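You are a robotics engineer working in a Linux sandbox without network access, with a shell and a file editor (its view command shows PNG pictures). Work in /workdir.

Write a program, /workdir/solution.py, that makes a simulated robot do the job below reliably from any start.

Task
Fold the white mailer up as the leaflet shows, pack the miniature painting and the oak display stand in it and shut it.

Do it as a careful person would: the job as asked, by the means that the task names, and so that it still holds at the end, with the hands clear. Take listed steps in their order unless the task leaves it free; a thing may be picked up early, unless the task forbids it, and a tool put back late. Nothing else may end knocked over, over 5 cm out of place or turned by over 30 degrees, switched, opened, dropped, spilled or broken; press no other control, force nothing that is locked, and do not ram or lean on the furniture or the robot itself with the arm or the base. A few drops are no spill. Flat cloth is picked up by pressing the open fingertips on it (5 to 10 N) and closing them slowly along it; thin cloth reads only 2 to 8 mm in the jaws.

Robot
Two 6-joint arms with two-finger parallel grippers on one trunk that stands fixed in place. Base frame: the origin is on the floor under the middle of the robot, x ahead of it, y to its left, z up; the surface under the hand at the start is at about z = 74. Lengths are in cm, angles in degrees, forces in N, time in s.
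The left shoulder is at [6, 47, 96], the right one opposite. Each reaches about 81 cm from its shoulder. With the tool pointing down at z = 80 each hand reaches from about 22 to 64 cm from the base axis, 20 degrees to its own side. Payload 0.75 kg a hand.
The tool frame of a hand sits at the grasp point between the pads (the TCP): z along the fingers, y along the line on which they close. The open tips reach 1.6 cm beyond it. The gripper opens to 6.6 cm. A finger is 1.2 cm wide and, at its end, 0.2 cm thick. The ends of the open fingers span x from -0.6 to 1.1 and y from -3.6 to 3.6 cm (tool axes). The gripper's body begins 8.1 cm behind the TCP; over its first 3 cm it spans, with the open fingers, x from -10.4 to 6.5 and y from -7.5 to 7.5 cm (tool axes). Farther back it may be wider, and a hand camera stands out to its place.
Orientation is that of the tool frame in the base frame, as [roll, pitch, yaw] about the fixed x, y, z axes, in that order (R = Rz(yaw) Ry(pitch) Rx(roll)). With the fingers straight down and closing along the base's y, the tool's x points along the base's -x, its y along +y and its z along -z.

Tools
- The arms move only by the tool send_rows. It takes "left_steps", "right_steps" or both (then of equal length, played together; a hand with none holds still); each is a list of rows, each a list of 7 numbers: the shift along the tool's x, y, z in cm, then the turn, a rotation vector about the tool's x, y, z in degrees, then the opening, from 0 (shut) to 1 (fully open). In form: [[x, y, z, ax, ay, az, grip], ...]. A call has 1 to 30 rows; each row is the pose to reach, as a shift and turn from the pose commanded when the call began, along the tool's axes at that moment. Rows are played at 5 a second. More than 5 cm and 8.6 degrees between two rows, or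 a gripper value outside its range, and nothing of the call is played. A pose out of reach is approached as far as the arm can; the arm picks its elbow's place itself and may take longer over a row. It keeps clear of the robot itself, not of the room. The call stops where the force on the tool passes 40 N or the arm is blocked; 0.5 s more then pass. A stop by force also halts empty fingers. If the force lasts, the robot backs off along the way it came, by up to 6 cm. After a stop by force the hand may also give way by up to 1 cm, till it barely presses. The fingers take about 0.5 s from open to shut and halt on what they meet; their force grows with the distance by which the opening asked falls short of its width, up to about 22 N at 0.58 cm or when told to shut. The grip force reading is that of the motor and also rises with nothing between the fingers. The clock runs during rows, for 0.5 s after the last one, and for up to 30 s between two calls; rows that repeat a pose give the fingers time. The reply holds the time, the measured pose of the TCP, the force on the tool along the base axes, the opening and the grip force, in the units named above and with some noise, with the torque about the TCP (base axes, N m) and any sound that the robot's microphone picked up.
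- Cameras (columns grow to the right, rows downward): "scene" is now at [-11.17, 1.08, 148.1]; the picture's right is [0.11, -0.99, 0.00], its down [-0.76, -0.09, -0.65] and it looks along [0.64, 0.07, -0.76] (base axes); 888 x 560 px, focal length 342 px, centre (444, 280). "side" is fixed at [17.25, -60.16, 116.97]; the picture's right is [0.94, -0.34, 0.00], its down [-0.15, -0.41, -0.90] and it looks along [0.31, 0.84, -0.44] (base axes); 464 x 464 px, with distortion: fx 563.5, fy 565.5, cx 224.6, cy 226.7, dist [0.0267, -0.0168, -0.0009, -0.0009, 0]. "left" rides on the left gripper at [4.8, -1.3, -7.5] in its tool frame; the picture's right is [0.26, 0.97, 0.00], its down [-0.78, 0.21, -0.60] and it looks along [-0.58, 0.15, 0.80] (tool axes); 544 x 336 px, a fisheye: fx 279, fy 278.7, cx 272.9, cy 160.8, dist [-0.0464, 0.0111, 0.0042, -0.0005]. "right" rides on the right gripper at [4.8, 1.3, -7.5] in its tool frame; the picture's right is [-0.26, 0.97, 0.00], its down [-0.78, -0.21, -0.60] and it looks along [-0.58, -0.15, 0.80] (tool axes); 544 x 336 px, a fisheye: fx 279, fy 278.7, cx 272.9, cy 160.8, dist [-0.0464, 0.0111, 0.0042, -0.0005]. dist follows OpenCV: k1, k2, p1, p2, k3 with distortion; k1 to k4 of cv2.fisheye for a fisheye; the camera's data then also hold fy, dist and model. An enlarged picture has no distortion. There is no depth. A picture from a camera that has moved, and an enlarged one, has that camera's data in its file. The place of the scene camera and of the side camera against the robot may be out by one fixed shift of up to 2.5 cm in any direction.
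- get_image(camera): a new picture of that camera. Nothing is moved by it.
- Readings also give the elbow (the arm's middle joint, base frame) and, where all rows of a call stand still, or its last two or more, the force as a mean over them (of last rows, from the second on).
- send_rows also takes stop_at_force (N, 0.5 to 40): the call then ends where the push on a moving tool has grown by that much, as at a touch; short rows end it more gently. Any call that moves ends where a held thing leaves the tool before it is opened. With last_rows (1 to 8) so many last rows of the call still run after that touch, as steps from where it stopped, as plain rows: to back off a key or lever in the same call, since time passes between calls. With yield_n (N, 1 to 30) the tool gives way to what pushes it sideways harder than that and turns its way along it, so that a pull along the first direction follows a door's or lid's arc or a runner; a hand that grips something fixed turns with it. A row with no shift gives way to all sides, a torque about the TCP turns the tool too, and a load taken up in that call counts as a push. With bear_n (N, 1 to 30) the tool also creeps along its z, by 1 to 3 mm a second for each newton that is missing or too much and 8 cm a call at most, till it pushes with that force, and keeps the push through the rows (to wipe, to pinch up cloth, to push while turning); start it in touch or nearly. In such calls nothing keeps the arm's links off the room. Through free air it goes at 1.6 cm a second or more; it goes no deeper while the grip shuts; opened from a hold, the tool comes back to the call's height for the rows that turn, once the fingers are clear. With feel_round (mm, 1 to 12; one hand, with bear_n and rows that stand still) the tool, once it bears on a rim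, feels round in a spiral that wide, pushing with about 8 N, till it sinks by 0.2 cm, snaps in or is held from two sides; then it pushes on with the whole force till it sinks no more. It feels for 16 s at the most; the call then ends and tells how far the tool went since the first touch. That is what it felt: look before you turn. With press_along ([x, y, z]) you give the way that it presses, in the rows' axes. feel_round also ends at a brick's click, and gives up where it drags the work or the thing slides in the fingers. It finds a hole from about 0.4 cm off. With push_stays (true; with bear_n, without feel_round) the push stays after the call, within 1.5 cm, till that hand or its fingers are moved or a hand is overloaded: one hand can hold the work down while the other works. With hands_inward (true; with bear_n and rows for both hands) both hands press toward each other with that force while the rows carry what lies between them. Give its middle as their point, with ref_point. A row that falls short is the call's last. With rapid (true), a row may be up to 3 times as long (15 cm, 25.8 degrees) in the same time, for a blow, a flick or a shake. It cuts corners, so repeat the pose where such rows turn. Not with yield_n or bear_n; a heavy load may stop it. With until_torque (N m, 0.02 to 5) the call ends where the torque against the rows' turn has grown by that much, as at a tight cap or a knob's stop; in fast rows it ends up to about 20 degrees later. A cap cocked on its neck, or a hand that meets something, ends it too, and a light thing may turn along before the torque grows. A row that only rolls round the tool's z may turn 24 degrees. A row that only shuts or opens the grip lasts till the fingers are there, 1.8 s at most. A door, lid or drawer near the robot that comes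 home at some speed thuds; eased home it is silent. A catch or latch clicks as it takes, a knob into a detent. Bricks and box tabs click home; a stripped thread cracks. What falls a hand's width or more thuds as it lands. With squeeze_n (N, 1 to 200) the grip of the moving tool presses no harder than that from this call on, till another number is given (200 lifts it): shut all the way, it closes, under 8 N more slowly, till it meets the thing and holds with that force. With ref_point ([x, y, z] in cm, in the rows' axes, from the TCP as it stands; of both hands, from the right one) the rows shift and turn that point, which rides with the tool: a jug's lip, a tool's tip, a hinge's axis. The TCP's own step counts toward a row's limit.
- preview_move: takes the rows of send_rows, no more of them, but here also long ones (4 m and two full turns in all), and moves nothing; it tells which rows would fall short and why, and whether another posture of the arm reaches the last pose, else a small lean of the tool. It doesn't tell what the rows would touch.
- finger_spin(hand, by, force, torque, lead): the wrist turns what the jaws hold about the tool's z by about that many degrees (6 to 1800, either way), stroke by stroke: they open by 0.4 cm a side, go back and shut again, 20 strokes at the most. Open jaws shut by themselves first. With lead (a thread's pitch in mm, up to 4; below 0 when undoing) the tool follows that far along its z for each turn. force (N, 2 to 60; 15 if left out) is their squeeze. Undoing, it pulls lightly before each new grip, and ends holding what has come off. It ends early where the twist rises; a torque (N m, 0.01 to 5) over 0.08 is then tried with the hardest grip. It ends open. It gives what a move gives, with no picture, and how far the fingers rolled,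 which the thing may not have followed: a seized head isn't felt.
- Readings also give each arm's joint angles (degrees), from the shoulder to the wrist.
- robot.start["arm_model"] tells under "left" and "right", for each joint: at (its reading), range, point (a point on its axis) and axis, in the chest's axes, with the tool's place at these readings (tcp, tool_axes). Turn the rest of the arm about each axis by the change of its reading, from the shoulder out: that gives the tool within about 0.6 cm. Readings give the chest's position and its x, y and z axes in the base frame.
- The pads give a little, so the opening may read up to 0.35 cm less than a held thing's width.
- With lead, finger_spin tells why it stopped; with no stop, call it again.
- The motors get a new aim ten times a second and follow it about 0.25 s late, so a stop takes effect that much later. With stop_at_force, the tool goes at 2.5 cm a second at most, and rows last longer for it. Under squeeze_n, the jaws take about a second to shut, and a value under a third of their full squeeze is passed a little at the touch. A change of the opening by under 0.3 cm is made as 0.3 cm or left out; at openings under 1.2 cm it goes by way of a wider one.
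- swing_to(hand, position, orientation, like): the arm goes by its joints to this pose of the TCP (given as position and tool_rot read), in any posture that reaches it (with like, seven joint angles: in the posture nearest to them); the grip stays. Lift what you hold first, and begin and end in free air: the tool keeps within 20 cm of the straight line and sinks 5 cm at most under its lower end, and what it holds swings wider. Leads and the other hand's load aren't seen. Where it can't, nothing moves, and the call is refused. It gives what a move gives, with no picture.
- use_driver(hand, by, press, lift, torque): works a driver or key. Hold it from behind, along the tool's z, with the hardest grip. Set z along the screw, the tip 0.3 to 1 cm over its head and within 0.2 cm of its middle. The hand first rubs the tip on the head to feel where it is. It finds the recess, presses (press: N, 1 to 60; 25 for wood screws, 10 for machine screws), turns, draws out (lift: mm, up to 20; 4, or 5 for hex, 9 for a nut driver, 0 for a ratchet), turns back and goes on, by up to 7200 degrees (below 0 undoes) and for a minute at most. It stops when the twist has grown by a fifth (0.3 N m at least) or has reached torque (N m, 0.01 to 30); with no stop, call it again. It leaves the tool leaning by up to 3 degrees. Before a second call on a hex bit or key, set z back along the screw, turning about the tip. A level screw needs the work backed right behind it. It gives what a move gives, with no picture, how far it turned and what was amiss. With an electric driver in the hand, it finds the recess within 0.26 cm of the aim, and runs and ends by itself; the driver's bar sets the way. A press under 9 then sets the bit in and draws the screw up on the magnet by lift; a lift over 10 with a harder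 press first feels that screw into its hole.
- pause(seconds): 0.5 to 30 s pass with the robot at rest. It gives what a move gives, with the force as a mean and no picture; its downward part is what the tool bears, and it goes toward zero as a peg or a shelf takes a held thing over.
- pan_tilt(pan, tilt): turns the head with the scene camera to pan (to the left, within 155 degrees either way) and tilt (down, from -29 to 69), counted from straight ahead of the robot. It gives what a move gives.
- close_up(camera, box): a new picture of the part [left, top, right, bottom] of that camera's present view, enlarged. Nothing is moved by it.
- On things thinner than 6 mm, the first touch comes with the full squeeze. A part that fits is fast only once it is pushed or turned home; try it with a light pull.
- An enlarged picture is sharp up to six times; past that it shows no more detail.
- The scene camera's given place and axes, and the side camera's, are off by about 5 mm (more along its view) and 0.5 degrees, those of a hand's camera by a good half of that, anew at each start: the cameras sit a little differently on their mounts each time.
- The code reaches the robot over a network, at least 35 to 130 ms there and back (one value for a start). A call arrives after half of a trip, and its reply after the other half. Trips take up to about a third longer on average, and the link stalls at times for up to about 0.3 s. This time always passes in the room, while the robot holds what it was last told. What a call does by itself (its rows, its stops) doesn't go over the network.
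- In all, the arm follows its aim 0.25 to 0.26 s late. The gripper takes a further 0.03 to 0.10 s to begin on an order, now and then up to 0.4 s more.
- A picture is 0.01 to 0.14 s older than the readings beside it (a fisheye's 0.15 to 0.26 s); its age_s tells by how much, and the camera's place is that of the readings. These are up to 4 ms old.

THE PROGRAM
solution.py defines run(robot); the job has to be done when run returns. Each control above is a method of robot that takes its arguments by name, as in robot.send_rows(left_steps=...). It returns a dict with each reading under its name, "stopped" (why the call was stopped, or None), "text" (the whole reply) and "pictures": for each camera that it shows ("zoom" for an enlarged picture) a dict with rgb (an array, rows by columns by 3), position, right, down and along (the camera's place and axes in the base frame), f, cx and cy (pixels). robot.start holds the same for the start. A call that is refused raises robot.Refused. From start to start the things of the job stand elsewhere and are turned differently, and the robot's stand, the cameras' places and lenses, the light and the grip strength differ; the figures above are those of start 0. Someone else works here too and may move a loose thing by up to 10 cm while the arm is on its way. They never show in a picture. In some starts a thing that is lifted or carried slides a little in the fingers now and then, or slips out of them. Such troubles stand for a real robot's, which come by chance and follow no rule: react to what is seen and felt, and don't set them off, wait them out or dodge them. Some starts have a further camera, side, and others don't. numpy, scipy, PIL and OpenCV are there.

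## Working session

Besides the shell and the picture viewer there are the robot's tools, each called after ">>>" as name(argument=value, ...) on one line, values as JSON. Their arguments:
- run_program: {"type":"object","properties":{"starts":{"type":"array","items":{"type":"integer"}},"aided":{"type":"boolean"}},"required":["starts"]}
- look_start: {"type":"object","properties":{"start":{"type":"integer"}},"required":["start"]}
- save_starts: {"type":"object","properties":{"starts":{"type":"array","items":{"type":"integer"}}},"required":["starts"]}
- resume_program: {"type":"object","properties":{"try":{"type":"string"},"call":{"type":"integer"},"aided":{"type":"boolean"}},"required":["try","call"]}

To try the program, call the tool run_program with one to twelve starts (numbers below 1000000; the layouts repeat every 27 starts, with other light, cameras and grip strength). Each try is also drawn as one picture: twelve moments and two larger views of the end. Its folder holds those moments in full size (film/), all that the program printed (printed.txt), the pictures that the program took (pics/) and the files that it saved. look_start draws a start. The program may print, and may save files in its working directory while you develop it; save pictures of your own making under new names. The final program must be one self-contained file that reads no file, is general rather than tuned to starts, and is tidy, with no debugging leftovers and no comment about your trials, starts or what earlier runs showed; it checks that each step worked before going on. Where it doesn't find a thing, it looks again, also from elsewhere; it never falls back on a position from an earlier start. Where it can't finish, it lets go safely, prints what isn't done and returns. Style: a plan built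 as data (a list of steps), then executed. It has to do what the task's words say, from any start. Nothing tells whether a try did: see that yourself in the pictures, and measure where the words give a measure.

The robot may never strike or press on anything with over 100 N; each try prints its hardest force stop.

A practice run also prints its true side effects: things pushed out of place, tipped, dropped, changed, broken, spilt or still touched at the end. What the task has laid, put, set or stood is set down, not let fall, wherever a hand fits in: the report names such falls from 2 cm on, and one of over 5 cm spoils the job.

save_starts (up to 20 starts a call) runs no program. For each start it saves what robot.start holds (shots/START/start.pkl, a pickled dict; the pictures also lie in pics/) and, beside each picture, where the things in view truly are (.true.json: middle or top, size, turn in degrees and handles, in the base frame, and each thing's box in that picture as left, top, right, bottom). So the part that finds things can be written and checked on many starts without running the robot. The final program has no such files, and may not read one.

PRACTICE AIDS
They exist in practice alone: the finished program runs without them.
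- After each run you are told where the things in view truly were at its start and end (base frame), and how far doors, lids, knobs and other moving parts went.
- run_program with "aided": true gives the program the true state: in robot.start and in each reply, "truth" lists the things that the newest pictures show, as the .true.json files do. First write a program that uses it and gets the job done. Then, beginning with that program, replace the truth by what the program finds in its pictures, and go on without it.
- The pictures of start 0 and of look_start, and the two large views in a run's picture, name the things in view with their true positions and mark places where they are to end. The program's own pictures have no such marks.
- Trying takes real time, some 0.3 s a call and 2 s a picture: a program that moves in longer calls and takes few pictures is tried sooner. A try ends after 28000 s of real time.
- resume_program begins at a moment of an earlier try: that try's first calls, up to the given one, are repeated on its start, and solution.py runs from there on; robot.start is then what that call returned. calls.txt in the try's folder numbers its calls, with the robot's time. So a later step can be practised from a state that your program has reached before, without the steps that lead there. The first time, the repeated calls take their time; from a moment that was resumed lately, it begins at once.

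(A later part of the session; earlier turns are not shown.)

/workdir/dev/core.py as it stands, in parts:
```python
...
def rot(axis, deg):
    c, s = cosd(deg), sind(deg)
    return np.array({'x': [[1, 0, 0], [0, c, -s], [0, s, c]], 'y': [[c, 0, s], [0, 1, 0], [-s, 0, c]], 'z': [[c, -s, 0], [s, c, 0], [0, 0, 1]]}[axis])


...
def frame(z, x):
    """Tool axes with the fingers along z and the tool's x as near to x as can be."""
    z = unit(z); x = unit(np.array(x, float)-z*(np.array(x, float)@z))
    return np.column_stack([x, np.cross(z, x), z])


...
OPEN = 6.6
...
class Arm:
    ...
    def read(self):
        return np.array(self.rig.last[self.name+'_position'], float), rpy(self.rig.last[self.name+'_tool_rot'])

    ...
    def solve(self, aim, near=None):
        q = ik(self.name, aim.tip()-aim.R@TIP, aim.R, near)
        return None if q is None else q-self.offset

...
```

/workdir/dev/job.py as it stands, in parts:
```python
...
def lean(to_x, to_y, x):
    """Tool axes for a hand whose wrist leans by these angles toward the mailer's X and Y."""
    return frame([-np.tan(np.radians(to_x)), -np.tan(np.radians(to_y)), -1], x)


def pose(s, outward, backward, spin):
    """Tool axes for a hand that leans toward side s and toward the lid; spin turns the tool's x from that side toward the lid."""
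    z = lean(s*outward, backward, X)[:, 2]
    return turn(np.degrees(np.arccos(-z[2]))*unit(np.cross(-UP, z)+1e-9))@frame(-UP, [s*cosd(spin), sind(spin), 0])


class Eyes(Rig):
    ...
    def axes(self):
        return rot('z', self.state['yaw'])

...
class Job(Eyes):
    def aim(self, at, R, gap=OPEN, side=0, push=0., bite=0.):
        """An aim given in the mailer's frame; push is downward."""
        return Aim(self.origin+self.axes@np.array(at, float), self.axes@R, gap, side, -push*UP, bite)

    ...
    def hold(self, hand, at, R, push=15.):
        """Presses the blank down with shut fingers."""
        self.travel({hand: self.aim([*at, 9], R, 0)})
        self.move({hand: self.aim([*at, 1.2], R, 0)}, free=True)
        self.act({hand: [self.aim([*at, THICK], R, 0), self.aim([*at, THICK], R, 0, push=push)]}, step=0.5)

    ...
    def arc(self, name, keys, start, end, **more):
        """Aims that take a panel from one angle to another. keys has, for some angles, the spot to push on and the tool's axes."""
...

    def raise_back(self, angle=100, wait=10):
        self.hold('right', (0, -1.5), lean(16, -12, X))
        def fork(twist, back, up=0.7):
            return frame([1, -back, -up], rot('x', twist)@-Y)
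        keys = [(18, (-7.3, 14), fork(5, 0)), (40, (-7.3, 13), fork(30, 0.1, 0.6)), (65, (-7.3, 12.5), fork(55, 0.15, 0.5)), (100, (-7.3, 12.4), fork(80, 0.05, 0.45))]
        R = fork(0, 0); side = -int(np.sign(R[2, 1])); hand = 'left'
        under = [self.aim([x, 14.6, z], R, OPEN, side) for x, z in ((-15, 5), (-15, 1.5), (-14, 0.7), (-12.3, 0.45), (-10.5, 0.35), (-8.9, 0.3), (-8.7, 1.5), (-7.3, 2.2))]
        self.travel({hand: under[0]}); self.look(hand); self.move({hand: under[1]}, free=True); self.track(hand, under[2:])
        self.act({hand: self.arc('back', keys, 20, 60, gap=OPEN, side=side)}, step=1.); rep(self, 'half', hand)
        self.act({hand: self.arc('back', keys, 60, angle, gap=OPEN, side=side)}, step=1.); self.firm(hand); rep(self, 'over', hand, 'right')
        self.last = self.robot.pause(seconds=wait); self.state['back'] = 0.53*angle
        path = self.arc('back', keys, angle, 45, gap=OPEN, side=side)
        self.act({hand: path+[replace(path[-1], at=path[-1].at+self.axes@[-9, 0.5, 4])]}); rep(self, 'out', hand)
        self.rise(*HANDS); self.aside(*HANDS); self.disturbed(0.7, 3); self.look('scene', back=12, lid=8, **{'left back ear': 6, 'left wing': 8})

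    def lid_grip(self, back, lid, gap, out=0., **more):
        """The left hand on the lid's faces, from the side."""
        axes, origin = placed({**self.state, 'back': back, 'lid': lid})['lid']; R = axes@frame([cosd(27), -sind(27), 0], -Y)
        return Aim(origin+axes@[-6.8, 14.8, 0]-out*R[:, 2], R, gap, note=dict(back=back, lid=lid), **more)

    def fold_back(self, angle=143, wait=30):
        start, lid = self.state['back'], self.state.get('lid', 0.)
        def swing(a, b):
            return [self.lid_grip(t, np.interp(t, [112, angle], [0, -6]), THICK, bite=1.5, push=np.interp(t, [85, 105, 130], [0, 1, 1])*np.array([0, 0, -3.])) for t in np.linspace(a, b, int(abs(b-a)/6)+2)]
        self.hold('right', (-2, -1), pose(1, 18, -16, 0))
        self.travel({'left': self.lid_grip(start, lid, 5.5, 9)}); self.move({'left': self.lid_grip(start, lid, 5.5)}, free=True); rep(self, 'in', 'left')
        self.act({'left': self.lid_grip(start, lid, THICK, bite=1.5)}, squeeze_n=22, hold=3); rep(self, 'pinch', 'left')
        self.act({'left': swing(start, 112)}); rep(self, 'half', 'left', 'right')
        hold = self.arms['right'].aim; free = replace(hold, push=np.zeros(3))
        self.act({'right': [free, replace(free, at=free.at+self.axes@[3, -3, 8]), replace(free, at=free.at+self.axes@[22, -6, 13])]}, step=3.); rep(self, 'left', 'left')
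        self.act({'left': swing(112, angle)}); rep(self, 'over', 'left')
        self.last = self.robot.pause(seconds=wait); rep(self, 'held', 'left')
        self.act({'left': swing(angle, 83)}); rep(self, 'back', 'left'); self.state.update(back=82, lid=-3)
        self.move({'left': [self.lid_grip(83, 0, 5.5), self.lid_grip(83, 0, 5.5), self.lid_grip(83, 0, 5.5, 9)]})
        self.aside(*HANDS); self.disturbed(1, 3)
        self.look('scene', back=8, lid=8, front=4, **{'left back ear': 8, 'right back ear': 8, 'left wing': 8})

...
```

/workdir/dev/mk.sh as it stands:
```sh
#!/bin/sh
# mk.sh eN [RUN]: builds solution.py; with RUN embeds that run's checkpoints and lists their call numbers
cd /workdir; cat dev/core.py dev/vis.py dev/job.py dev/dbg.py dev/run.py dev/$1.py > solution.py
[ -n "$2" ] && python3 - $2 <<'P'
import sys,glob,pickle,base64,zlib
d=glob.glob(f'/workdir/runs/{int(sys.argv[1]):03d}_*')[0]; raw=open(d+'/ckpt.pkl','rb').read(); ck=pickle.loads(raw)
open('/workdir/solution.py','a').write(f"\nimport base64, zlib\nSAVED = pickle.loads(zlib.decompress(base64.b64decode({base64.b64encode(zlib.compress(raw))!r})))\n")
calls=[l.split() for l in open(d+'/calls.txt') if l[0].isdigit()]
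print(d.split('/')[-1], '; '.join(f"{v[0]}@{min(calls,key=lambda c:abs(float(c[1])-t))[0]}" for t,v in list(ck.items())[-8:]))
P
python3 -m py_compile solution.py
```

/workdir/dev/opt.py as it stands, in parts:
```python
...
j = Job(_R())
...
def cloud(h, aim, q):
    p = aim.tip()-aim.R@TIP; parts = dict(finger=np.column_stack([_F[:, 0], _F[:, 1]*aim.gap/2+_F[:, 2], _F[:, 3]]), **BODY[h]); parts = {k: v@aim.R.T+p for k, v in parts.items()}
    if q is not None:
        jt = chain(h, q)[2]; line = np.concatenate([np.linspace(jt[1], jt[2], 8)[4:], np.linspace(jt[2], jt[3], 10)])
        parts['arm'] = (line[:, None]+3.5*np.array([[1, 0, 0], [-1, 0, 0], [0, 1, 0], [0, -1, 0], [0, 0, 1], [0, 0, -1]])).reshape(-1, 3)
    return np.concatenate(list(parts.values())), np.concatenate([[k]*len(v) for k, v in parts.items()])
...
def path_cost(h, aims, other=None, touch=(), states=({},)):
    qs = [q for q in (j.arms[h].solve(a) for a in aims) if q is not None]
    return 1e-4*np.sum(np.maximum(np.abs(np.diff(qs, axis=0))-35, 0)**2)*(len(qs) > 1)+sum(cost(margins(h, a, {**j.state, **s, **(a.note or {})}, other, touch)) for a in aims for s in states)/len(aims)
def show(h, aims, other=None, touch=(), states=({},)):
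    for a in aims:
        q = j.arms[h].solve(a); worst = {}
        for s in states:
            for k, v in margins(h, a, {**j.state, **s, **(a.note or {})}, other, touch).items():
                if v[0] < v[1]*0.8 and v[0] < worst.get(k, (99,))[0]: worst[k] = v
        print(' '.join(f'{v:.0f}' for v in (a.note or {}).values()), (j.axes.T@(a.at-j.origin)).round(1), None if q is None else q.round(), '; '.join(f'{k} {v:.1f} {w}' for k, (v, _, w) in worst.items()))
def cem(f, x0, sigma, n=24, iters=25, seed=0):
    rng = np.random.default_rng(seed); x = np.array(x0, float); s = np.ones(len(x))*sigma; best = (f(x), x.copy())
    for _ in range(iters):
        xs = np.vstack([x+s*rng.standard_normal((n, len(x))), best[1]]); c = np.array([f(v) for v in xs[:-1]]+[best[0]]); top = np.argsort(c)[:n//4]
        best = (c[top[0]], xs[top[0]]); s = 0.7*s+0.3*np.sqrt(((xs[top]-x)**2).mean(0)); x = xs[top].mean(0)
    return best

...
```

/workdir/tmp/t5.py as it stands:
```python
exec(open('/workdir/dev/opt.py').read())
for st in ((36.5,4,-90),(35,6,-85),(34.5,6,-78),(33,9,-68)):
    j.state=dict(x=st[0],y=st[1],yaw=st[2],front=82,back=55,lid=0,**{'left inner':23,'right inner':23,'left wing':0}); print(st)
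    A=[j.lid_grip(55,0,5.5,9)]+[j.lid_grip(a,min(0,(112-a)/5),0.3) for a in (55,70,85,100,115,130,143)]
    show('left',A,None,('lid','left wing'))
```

```bash
cd /workdir && sed -i 's/R = axes@frame(\[cosd(27), -sind(27), 0\], -Y)/R = axes@frame([cosd(33), -sind(33), 0], Y)/; s/axes@\[-6.8, 14.8, 0\]/axes@[-6.8, 15.3, 0]/' dev/job.py && sed -i 's/((36.5,4,-90),(35,6,-85),(34.5,6,-78),(33,9,-68))/((36.5,4,-90),(33,9,-68))/' tmp/t5.py && python3 tmp/t5.py
cat > tmp/t6.py <<'E'
exec(open('/workdir/dev/opt.py').read())
def fork(twist, back, up=0.7): return frame([1, -back, -up], rot('x', twist)@-Y)
for nm,st in (('fork',(33,9,-68)),('over',(36.5,4,-90))):
    j.state=dict(x=st[0],y=st[1],yaw=st[2],front=82,back=55,lid=0,**{'left inner':23,'right inner':23,'left wing':18})
    if nm=='fork':
        keys = [(18, (-7.3, 14), fork(5, 0)), (40, (-7.3, 13), fork(30, 0.1, 0.6)), (65, (-7.3, 12.5), fork(55, 0.15, 0.5)), (100, (-7.3, 12.4), fork(80, 0.05, 0.45))]
        A=j.arc('back',keys,40,102,gap=OPEN,side=-int(np.sign(fork(0,0)[2,1])))[::3]; top=104
    else: A=[j.lid_grip(a,0,0.3) for a in (70,90,112)]; top=114
    T=cKDTree(np.concatenate([cloud('left',a,j.arms['left'].solve(a))[0] for a in A])); S=({'back':top},{'back':80})
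    aims=lambda v:[j.aim([v[0],v[1],0.3],pose(1,*v[2:]),0)]
    for spin in (0,180,90,-90):
        c,v=cem(lambda v:path_cost('right',aims(v),T,('floor',),S)+0.004*(v[0]+7)**2,[-1,-1,15,-12,spin],np.array([2,1,7,7,15]),iters=15); print(nm,round(c,2),v.round(1),end=' '); show('right',aims(v),T,('floor',),S)
E
python3 tmp/t6.py
```

```text
(36.5, 4, -90)
55 0 [-14.3  14.   12.1] [11. 49. 73. 63. 83. 98.] leaflet 0.3 rail
55 0 [-6.8 11.2  8.1] [20. 53. 74. 68. 75. 96.] left wing 0.7 rail
70 0 [-6.8  9.   9.2] [22. 42. 90. 72. 63. 79.] left wing 0.7 rail
85 0 [-6.8  6.5  9.8] [ 25.  34. 104.  80.  52.  58.] left wing 0.7 rail
100 0 [-6.8  4.   9.7] [ 29.  29. 116.  97.  44.  31.] left wing 0.7 rail
115 -1 [-6.8  1.6  8.9] [ 33.  27. 126. 121.  42.  -1.] left wing 0.7 rail
130 -4 [-6.8 -0.4  7.7] [ 38.  29. 132. 141.  49. -28.] left wing 0.7 rail
143 -6 [-6.8 -1.8  6.3] [ 41.  34. 136. 155.  59. -47.] left inner 0.5 d405; left wing 0.7 rail
(33, 9, -68)
55 0 [-14.3  14.   12.1] [  0.  24. 123.  76.  67.  75.] 
55 0 [-6.8 11.2  8.1] [ 13.  33. 120.  90.  60.  71.] left wing 0.7 rail
70 0 [-6.8  9.   9.2] [ 19.  24. 129. 100.  50.  54.] left wing 0.7 rail
85 0 [-6.8  6.5  9.8] [ 26.  18. 138. 118.  43.  31.] left wing 0.7 rail
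100 0 [-6.8  4.   9.7] [ 36.  16. 145. 146.  41.   1.] left wing 0.7 rail
115 -1 [-6.8  1.6  8.9] [ 47.  18. 149. 173.  48. -27.] limit 0.7 j3; left wing 0.7 rail
130 -4 [-6.8 -0.4  7.7] [  58.   25.  150. -169.   59.  -42.] limit 5.5 j3; plate 0.1 rail; left wing 0.7 rail
143 -6 [-6.8 -1.8  6.3] [  66.   32.  149. -157.   70.  -51.] plate -2.1 rail; left inner 0.5 d405; left wing 0.7 rail
fork 2.25 [  1.8  -1.5   7.9 -15.5   2.2]  [ 1.8 -1.5  0.3] [ 66.  53.  66.  -7.  45. -44.] front 1.2 cam; lid -0.4 rail; hands 2.2 d405
fork 1.88 [  0.4  -1.4   9.2 -17.  180.5]  [ 0.4 -1.4  0.3] [ 67.  53.  66.  -8.  43. 139.] front 1.1 rail; front/f 0.4 finger; lid -0.3 rail
fork 0.57 [  3.   -1.6   3.4 -15.2  89.7]  [ 3.  -1.6  0.3] [  66.   53.   66.  -11.   48. -129.] lid 0.9 cam
fork 6.5 [ -2.9  -0.7  24.9 -13.2 -86. ]  [-2.9 -0.7  0.3] [63. 56. 63. 17. 37. 26.] front 0.9 cam; lid -1.4 d405; tuck -0.0 d405; hands 2.0 rail
over 6.09 [  0.7  -0.8   6.  -18.6   1.8]  [ 0.7 -0.8  0.3] [ 65.  53.  67. -19.  49. -16.] front 1.2 cam; lid -1.8 rail; tuck 0.7 arm; hands 1.5 d405
over 5.75 [  0.5  -0.9   4.  -18.1 182.2]  [ 0.5 -0.9  0.3] [ 65.  53.  66. -19.  51. 163.] lid -1.9 rail; tuck 0.7 arm
over 2.37 [  0.8  -1.1   0.2 -22.4  91.5]  [ 0.8 -1.1  0.3] [  67.   55.   64.  -25.   55. -101.] front/f 0.3 finger; lid -0.5 cam
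over 4.9 [  2.4  -0.2   9.1 -17.2 -90.6]  [ 2.4 -0.2  0.3] [ 62.  49.  75. -16.  42.  73.] lid -0.8 d405; tuck -0.3 d405; right wing 0.5 rail
```

```bash
cd /workdir && python3 - <<'P'
s=open('dev/job.py').read()
s=s.replace("self.hold('right', (0, -1.5), lean(16, -12, X))","self.hold('right', (2, -1.6), pose(1, 4, -15, 90))").replace("def raise_back(self, angle=100, wait=10)","def raise_back(self, angle=98, wait=20)").replace("0.53*angle","0.55*angle")
s=s.replace("self.hold('right', (-2, -1), pose(1, 18, -16, 0))","self.hold('right', (1, -1.2), pose(1, 3, -21, 90))")
s=s.replace("np.interp(t, [112, angle], [0, -6])","np.interp(t, [85, 112], [0, -7])")
s=s.replace("[3, -3, 8]), replace(free, at=free.at+self.axes@[22, -6, 13])]","[0.5, -2.5, 7.5]), replace(free, at=free.at+self.axes@[22, -5, 11])]")
open('dev/job.py','w').write(s)
P
dev/mk.sh e8 33;  python3 dev/mock.py 4 fork
```

```text
033_start4 sideL@60; sideR@74; drag2@85; wing@97; front@116; fork@141; drag3@152; backover@170
fork t=260: l left_wing fcard -0.1 finger@-6,9,8; l left_wing card 0.2 rail@-6,8,8
drag3 t=272: l left_front_ear fcard -0.1 finger@-14,-4,0
backover t=338: l leaflet 0.0 rail@-14,14,12; l lid fcard -0.1 finger@-7,1,9; l left_wing fcard -0.1 finger@-7,2,9; l left_inner card 0.4 d405@-7,-2,6; r lid card -0.1 cam@1,-1,0
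earsR t=401: l left_wing card 0.7 rail@-4,-2,0; r q4 9.1 @6,4,2; r right_front_ear fcard -0.0 finger@12,-4,2; r right_back_ear fcard -0.1 finger@12,6,2; r lid card 0.6 d405@6,4,2; r right_wing card -0.1 d405@6,4,2
earsL t=464: l left_front_ear fcard -0.0 finger@-12,-4,2; l left_back_ear fcard -0.1 finger@-12,6,2; l lid card 0.6 d405@-6,4,2; l left_wing card -0.1 d405@-7,4,2
lockR t=496: l left_wing card 0.7 rail@-4,-2,0; r counter 1.8 rail@27,-1,12; r right_front_ear fcard 0.0 finger@9,0,2; r right_outer fcard -0.1 finger@9,0,2; r right_top fcard -0.1 finger@9,0,2; r right_inner fcard -0.1 finger@9,0,2; r lid card -0.1 d405@9,-0,2; r tuck card -0.1 d405@9,0,7; r right_wing card -0.1 d405@9,-0,2; hands 1.8 @8,0,3
lockL t=529: l left_front_ear fcard 0.0 finger@-9,-0,2; l left_outer fcard -0.1 finger@-9,-0,2; l left_top fcard -0.1 finger@-9,-0,2; l left_inner fcard -0.1 finger@-9,-0,2; l lid card -0.1 d405@-9,-0,2; l tuck card -0.1 d405@-9,-0,7; l left_wing card -0.1 d405@-9,-0,2; hands 1.8 @4,-2,0
```

```bash
cd /workdir; ls; ls dev tmp | head -100; wc -l dev/*.py
```

```text
__pycache__
dev
pics
runs
shots
solution.py
start0
tmp
dev:
core.py
core_old.py
dbg.py
e1.py
e2.py
e3.py
e4.py
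e5.py
e6.py
e7.py
e8.py
e9.py
job.py
lib0.py
mk.sh
mock.py
opt.py
q.py
run.py
sheet.py
tools.py
vis.py

tmp:
a.png
b.png
cal.pkl
ck31.pkl
kp.py
m0.png
m1.png
m2.png
mont.py
o1
o2
rect.png
rect.py
survey.pkl
sv.py
t1.py
t2.py
t3.py
t4.py
t5.py
t6.py
t7.py
t8.py
  240 dev/core.py
  134 dev/core_old.py
   53 dev/dbg.py
   19 dev/e1.py
   34 dev/e2.py
   38 dev/e3.py
   36 dev/e4.py
   51 dev/e5.py
   21 dev/e6.py
   38 dev/e7.py
   14 dev/e8.py
   19 dev/e9.py
  300 dev/job.py
  115 dev/lib0.py
   84 dev/mock.py
   68 dev/opt.py
   14 dev/q.py
   23 dev/run.py
   16 dev/sheet.py
    9 dev/tools.py
  200 dev/vis.py
 1526 total
```

```bash
cd /workdir; cat dev/core.py
```

```text
"""Folds the white mailer, packs the painting and the stand, and shuts the lid."""
import warnings
from dataclasses import dataclass, field, replace

import cv2
import numpy as np
from scipy.spatial.transform import Rotation as Rot

warnings.filterwarnings('ignore', message='Gimbal lock')
HANDS = ('left', 'right')
TABLE = 74.0
UP = np.array([0, 0, 1.])


class Failed(Exception):
    """A step that cannot be done."""


# ---------------------------------------------------------------- geometry
def sind(a):
    return np.sin(np.radians(a))


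def cosd(a):
    return np.cos(np.radians(a))


def unit(v):
    return np.array(v, float)/np.linalg.norm(v)


def rpy(v):
    return Rot.from_euler('xyz', v, degrees=True).as_matrix()


def rot(axis, deg):
    c, s = cosd(deg), sind(deg)
    return np.array({'x': [[1, 0, 0], [0, c, -s], [0, s, c]], 'y': [[c, 0, s], [0, 1, 0], [-s, 0, c]], 'z': [[c, -s, 0], [s, c, 0], [0, 0, 1]]}[axis])


def rotvec(R):
    return np.degrees(Rot.from_matrix(R).as_rotvec())


def turn(v):
    return Rot.from_rotvec(np.radians(v)).as_matrix()


def frame(z, x):
    """Tool axes with the fingers along z and the tool's x as near to x as can be."""
    z = unit(z); x = unit(np.array(x, float)-z*(np.array(x, float)@z))
    return np.column_stack([x, np.cross(z, x), z])


# ---------------------------------------------------------------- the arms
SHOULDER = {'left': np.array([6., 47, 96]), 'right': np.array([6., -47, 96])}
SENSE = {'left': -1, 'right': 1}
UPPER, FORE, HAND, CRANK = 30.594, 30.0, 19.97, 11.31
LOW, HIGH = np.array([-175, -104, 13, -174, -104, -174.]), np.array([175, 69.7, 177, 174, 125, 174.])
LAG = np.array([0.17, 1.0, 0.45, 0.2, 0.27, 0.25])            # degrees that friction holds each joint back
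SAG = np.array([0, 0.025, 0.015, 0.09, 0.07, 0])              # degrees per cm of the hand's lever
STIFF = np.array([250, 300, 780, 100, 400, 30.])              # N cm per degree
TIP = np.array([0.33, 0, 1.62])                               # between the fingers' ends, in the tool frame
OPEN = 6.6


def ik(hand, p, R, near=None):
    """Joint angles for a pose of the TCP, or None."""
    s = SENSE[hand]; w = p-HAND*R[:, 2]-SHOULDER[hand]; d = np.linalg.norm(w)
    if d >= UPPER+FORE:
        return None
    swivel = np.degrees(np.arctan2(w[1], w[0])); tilt = np.degrees(np.arctan2(np.hypot(w[0], w[1]), w[2]))
    a, b = (np.degrees(np.arccos((u*u+d*d-v*v)/(2*u*d))) for u, v in ((UPPER, FORE), (FORE, UPPER)))
    M = (rot('z', swivel)@rot('y', tilt+b)).T@R
    wrist = np.degrees([s*np.arctan2(M[1, 2], M[0, 2]), np.arccos(np.clip(M[2, 2], -1, 1)), s*np.arctan2(M[2, 1], -M[2, 0])])
    q = np.array([s*swivel, tilt-a-CRANK, a+b+CRANK, *wrist])
    if near is None:
        return q
    ways = [q, q*[1, 1, 1, 1, -1, 1]+[0, 0, 0, 180, 0, 180]]
    return min(((v-near+180) % 360-180+near for v in ways), key=lambda v: np.abs(v-near).sum())


def within(q, margin=0):
    return q is not None and bool(np.all(q >= LOW+margin) and np.all(q <= HIGH-margin))


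def chain(hand, q):
    """The TCP, the tool's axes, and a point and the axis of every joint."""
    s = SENSE[hand]; base = rot('z', s*q[0]); shoulder = SHOULDER[hand]
    elbow = shoulder+UPPER*(base@rot('y', q[1]+CRANK))[:, 2]
    fore = base@rot('y', q[1]+q[2]); wrist = elbow+FORE*fore[:, 2]
    rolled = fore@rot('z', s*q[3]); R = rolled@rot('y', q[4])@rot('z', s*q[5])
    return (wrist+HAND*R[:, 2], R, np.array([shoulder, shoulder, elbow, wrist, wrist, wrist]),
            np.array([s*UP, base[:, 1], base[:, 1], s*fore[:, 2], rolled[:, 1], s*R[:, 2]]))


@dataclass
class Aim:
    """Where a hand is to be: at is the end of the finger on the tool's side (-1 or 1; 0 for between the two)."""
    at: np.ndarray
    R: np.ndarray
    gap: float = OPEN
    side: int = 0
    push: np.ndarray = field(default_factory=lambda: np.zeros(3))     # the force that it is to bear with
    bite: float = 0.                                                  # how much narrower than gap the jaws are told to go
    note: dict = None

    def tip(self, side=0):
        return self.at+self.R[:, 1]*(side-self.side)*self.gap/2

    def outline(self):
        """Points on the edges of the finger that is meant, or of both."""
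        b = np.arange(0, 5.8, 0.15); sides = [self.side] if self.side else [-1, 1]
        return np.concatenate([np.column_stack([x, s*y, -b])@self.R.T+self.tip(s) for s in sides for x in (-0.52-0.32*b, 0.52+0.19*b) for y in (0.08*b, 0.1+0.45*b)])

    def toward(self, goal, f):
        mix = lambda a, b: a+f*(b-a)
        return Aim(mix(self.tip(goal.side), goal.at), self.R@turn(f*rotvec(self.R.T@goal.R)), mix(self.gap, goal.gap), goal.side,
                   mix(self.push, goal.push), mix(self.bite, goal.bite), goal.note)


class Arm:
    """One arm's readings, and what is known of their errors."""

    def __init__(self, rig, name):
        self.rig, self.name = rig, name
        self.offset = np.zeros(6)                                     # from the read to the true joint angles
        self.trail = np.array([-LAG, LAG])                            # what a joint trails by, going up and going down
        self.command = self.read(); self.aim = self.now()

    def read(self):
        return np.array(self.rig.last[self.name+'_position'], float), rpy(self.rig.last[self.name+'_tool_rot'])

    @property
    def gap(self):
        return self.rig.last[self.name+'_finger_gap']

    @property
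    def force(self):
        return np.array(self.rig.last[self.name+'_contact_force'], float)

    def joints(self):
        raw = np.delete(np.array(self.rig.last[self.name+'_joint angles'], float), 2); q = ik(self.name, *self.read(), raw)
        return raw if q is None or np.abs(q-raw).max() > 1.5 else q

    def now(self):
        p, R = chain(self.name, self.joints()+self.offset)[:2]
        return Aim(p+R@TIP, R, self.gap)

    def solve(self, aim, near=None):
        q = ik(self.name, aim.tip()-aim.R@TIP, aim.R, near)
        return None if q is None else q-self.offset

    def rows(self, aims):
        """Poses to command so that the soft joints end up at the aims; the last joint angles; the way that each joint went."""
        q = self.joints(); rows = []
        for aim in aims:
            last, q = q, self.solve(aim, q)
            if not within(q):
                raise Failed(f'the {self.name} hand cannot reach {aim.at.round(1)}')
            way = np.clip((q-last)/0.1, -1, 1); _, R, points, axes = chain(self.name, q)
            torque = lambda at, force: np.sum(np.cross(at-points, force)*axes, 1)
            trail = SAG*torque(points[3]+9*R[:, 2]-R[:, 0], -UP)+self.trail[0]*(1+way)/2+self.trail[1]*(1-way)/2
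            rows.append((*chain(self.name, np.clip(q-trail+torque(aim.at, aim.push)/STIFF, LOW, HIGH))[:2], np.clip((aim.gap-aim.bite)/OPEN, 0, 1)))
        return rows, q, way


class Rig:
    def __init__(self, robot):
        self.robot, self.last = robot, robot.start
        self.arms = {name: Arm(self, name) for name in HANDS}

    def swing(self, hand, aim):
        arm = self.arms[hand]; q = arm.solve(aim)
        if not within(q):
            raise Failed(f'the {hand} hand cannot reach {aim.at.round(1)}')
        p, R = chain(hand, q)[:2]
        self.last = self.robot.swing_to(hand=hand, position=p.tolist(), orientation=Rot.from_matrix(R).as_euler('xyz', degrees=True).tolist(), like=np.insert(q, 2, 0).tolist())
        arm.command = p, R; arm.aim = replace(arm.aim, at=aim.tip(), R=aim.R, side=0)

    def move(self, ways, step=2.0, spin=5.0, hold=0, free=False, **options):
        """Takes each hand named in ways through its aims, in step with the other. Returns why it stopped, if it did."""
        ways = {self.arms[hand]: way if isinstance(way, list) else [way] for hand, way in ways.items()}
        aims = {arm: [arm.aim] for arm in ways}
        for i in range(max(map(len, ways.values()))):
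            legs = {arm: (aims[arm][-1], way[min(i, len(way)-1)]) for arm, way in ways.items()}
            n = int(np.ceil(max(max(np.linalg.norm(b.at-a.tip(b.side))/step, np.linalg.norm(rotvec(a.R.T@b.R))/spin, np.linalg.norm(b.push-a.push)/10, abs(b.side*(b.gap-a.gap))/0.6, 0.1) for a, b in legs.values())))
            for arm, (a, b) in legs.items():
                aims[arm] += [a.toward(b, (k+1)/n) for k in range(n)]
        plans = {arm: arm.rows(aims[arm][1:]) for arm in ways}; before = {arm: arm.joints() for arm in ways}
        stopped = self.send({arm: rows+rows[-1:]*hold for arm, (rows, _, _) in plans.items()}, **options)
        for arm, (_, q, way) in plans.items():
            arm.aim = aims[arm][-1]
            if free and not stopped:
                for j in np.nonzero((np.abs(way) == 1) & (np.abs(arm.joints()-before[arm]) > 0.3))[0]:
                    arm.trail[int(way[j] < 0), j] += 0.4*np.clip(arm.joints()[j]-q[j], -0.5, 0.5)
        if stopped:
            for arm in self.arms.values():
                arm.command = arm.read(); arm.aim = replace(arm.now(), gap=arm.aim.gap, bite=arm.aim.bite)
        return stopped

    def send(self, rows, **options):
        done = {arm: [arm.command] for arm in rows}
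        while next(iter(rows.values())):
            if any(np.linalg.norm(r[0][0]-done[arm][-1][0]) > 4.8 or np.linalg.norm(rotvec(done[arm][-1][1].T@r[0][1])) > 8.3 for arm, r in rows.items()):
                for arm, r in rows.items():
                    p, R = done[arm][-1][:2]; r.insert(0, ((p+r[0][0])/2, R@turn(rotvec(R.T@r[0][1])/2), r[0][2]))
            else:
                for arm, r in rows.items():
                    done[arm].append(r.pop(0))
        for i in range(1, len(next(iter(done.values()))), 30):
            steps = {}
            for arm, r in done.items():
                p0, R0 = arm.command; arm.command = r[i:i+30][-1][:2]
                steps[arm.name+'_steps'] = [[*(R0.T@(p-p0)).tolist(), *rotvec(R0.T@R).tolist(), float(grip)] for p, R, grip in r[i:i+30]]
            self.last = self.robot.send_rows(**steps, **options)
            if self.last['stopped'] or 'out of reach' in self.last['text']:
                return self.last['stopped'] or 'out of reach'
        return None

    def travel(self, ways, **options):
        """A move through free air, on which the wrist rolls the way that its range allows."""
        paths = {}
        for hand, way in ways.items():
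            arm = self.arms[hand]; start = arm.aim; q = arm.joints(); paths[hand] = []
            for goal in way if isinstance(way, list) else [way]:
                end = arm.solve(goal)
                if not within(end):
                    raise Failed(f'the {hand} hand cannot reach {goal.at.round(1)}')
                for f in (0.25, 0.5, 0.75):
                    between = replace(start.toward(goal, f), R=chain(hand, q+f*(end-q)+arm.offset)[1])
                    paths[hand].append(between)
                paths[hand].append(goal); start, q = goal, end
        return self.move(paths, step=4., spin=7.5, free=True, **options)

    def settle(self, hand, tolerance=0.08, tries=3):
        arm = self.arms[hand]
        for _ in range(tries):
            if np.linalg.norm(arm.now().at-arm.aim.tip()) > tolerance:
                self.move({hand: arm.aim}, free=True)
```

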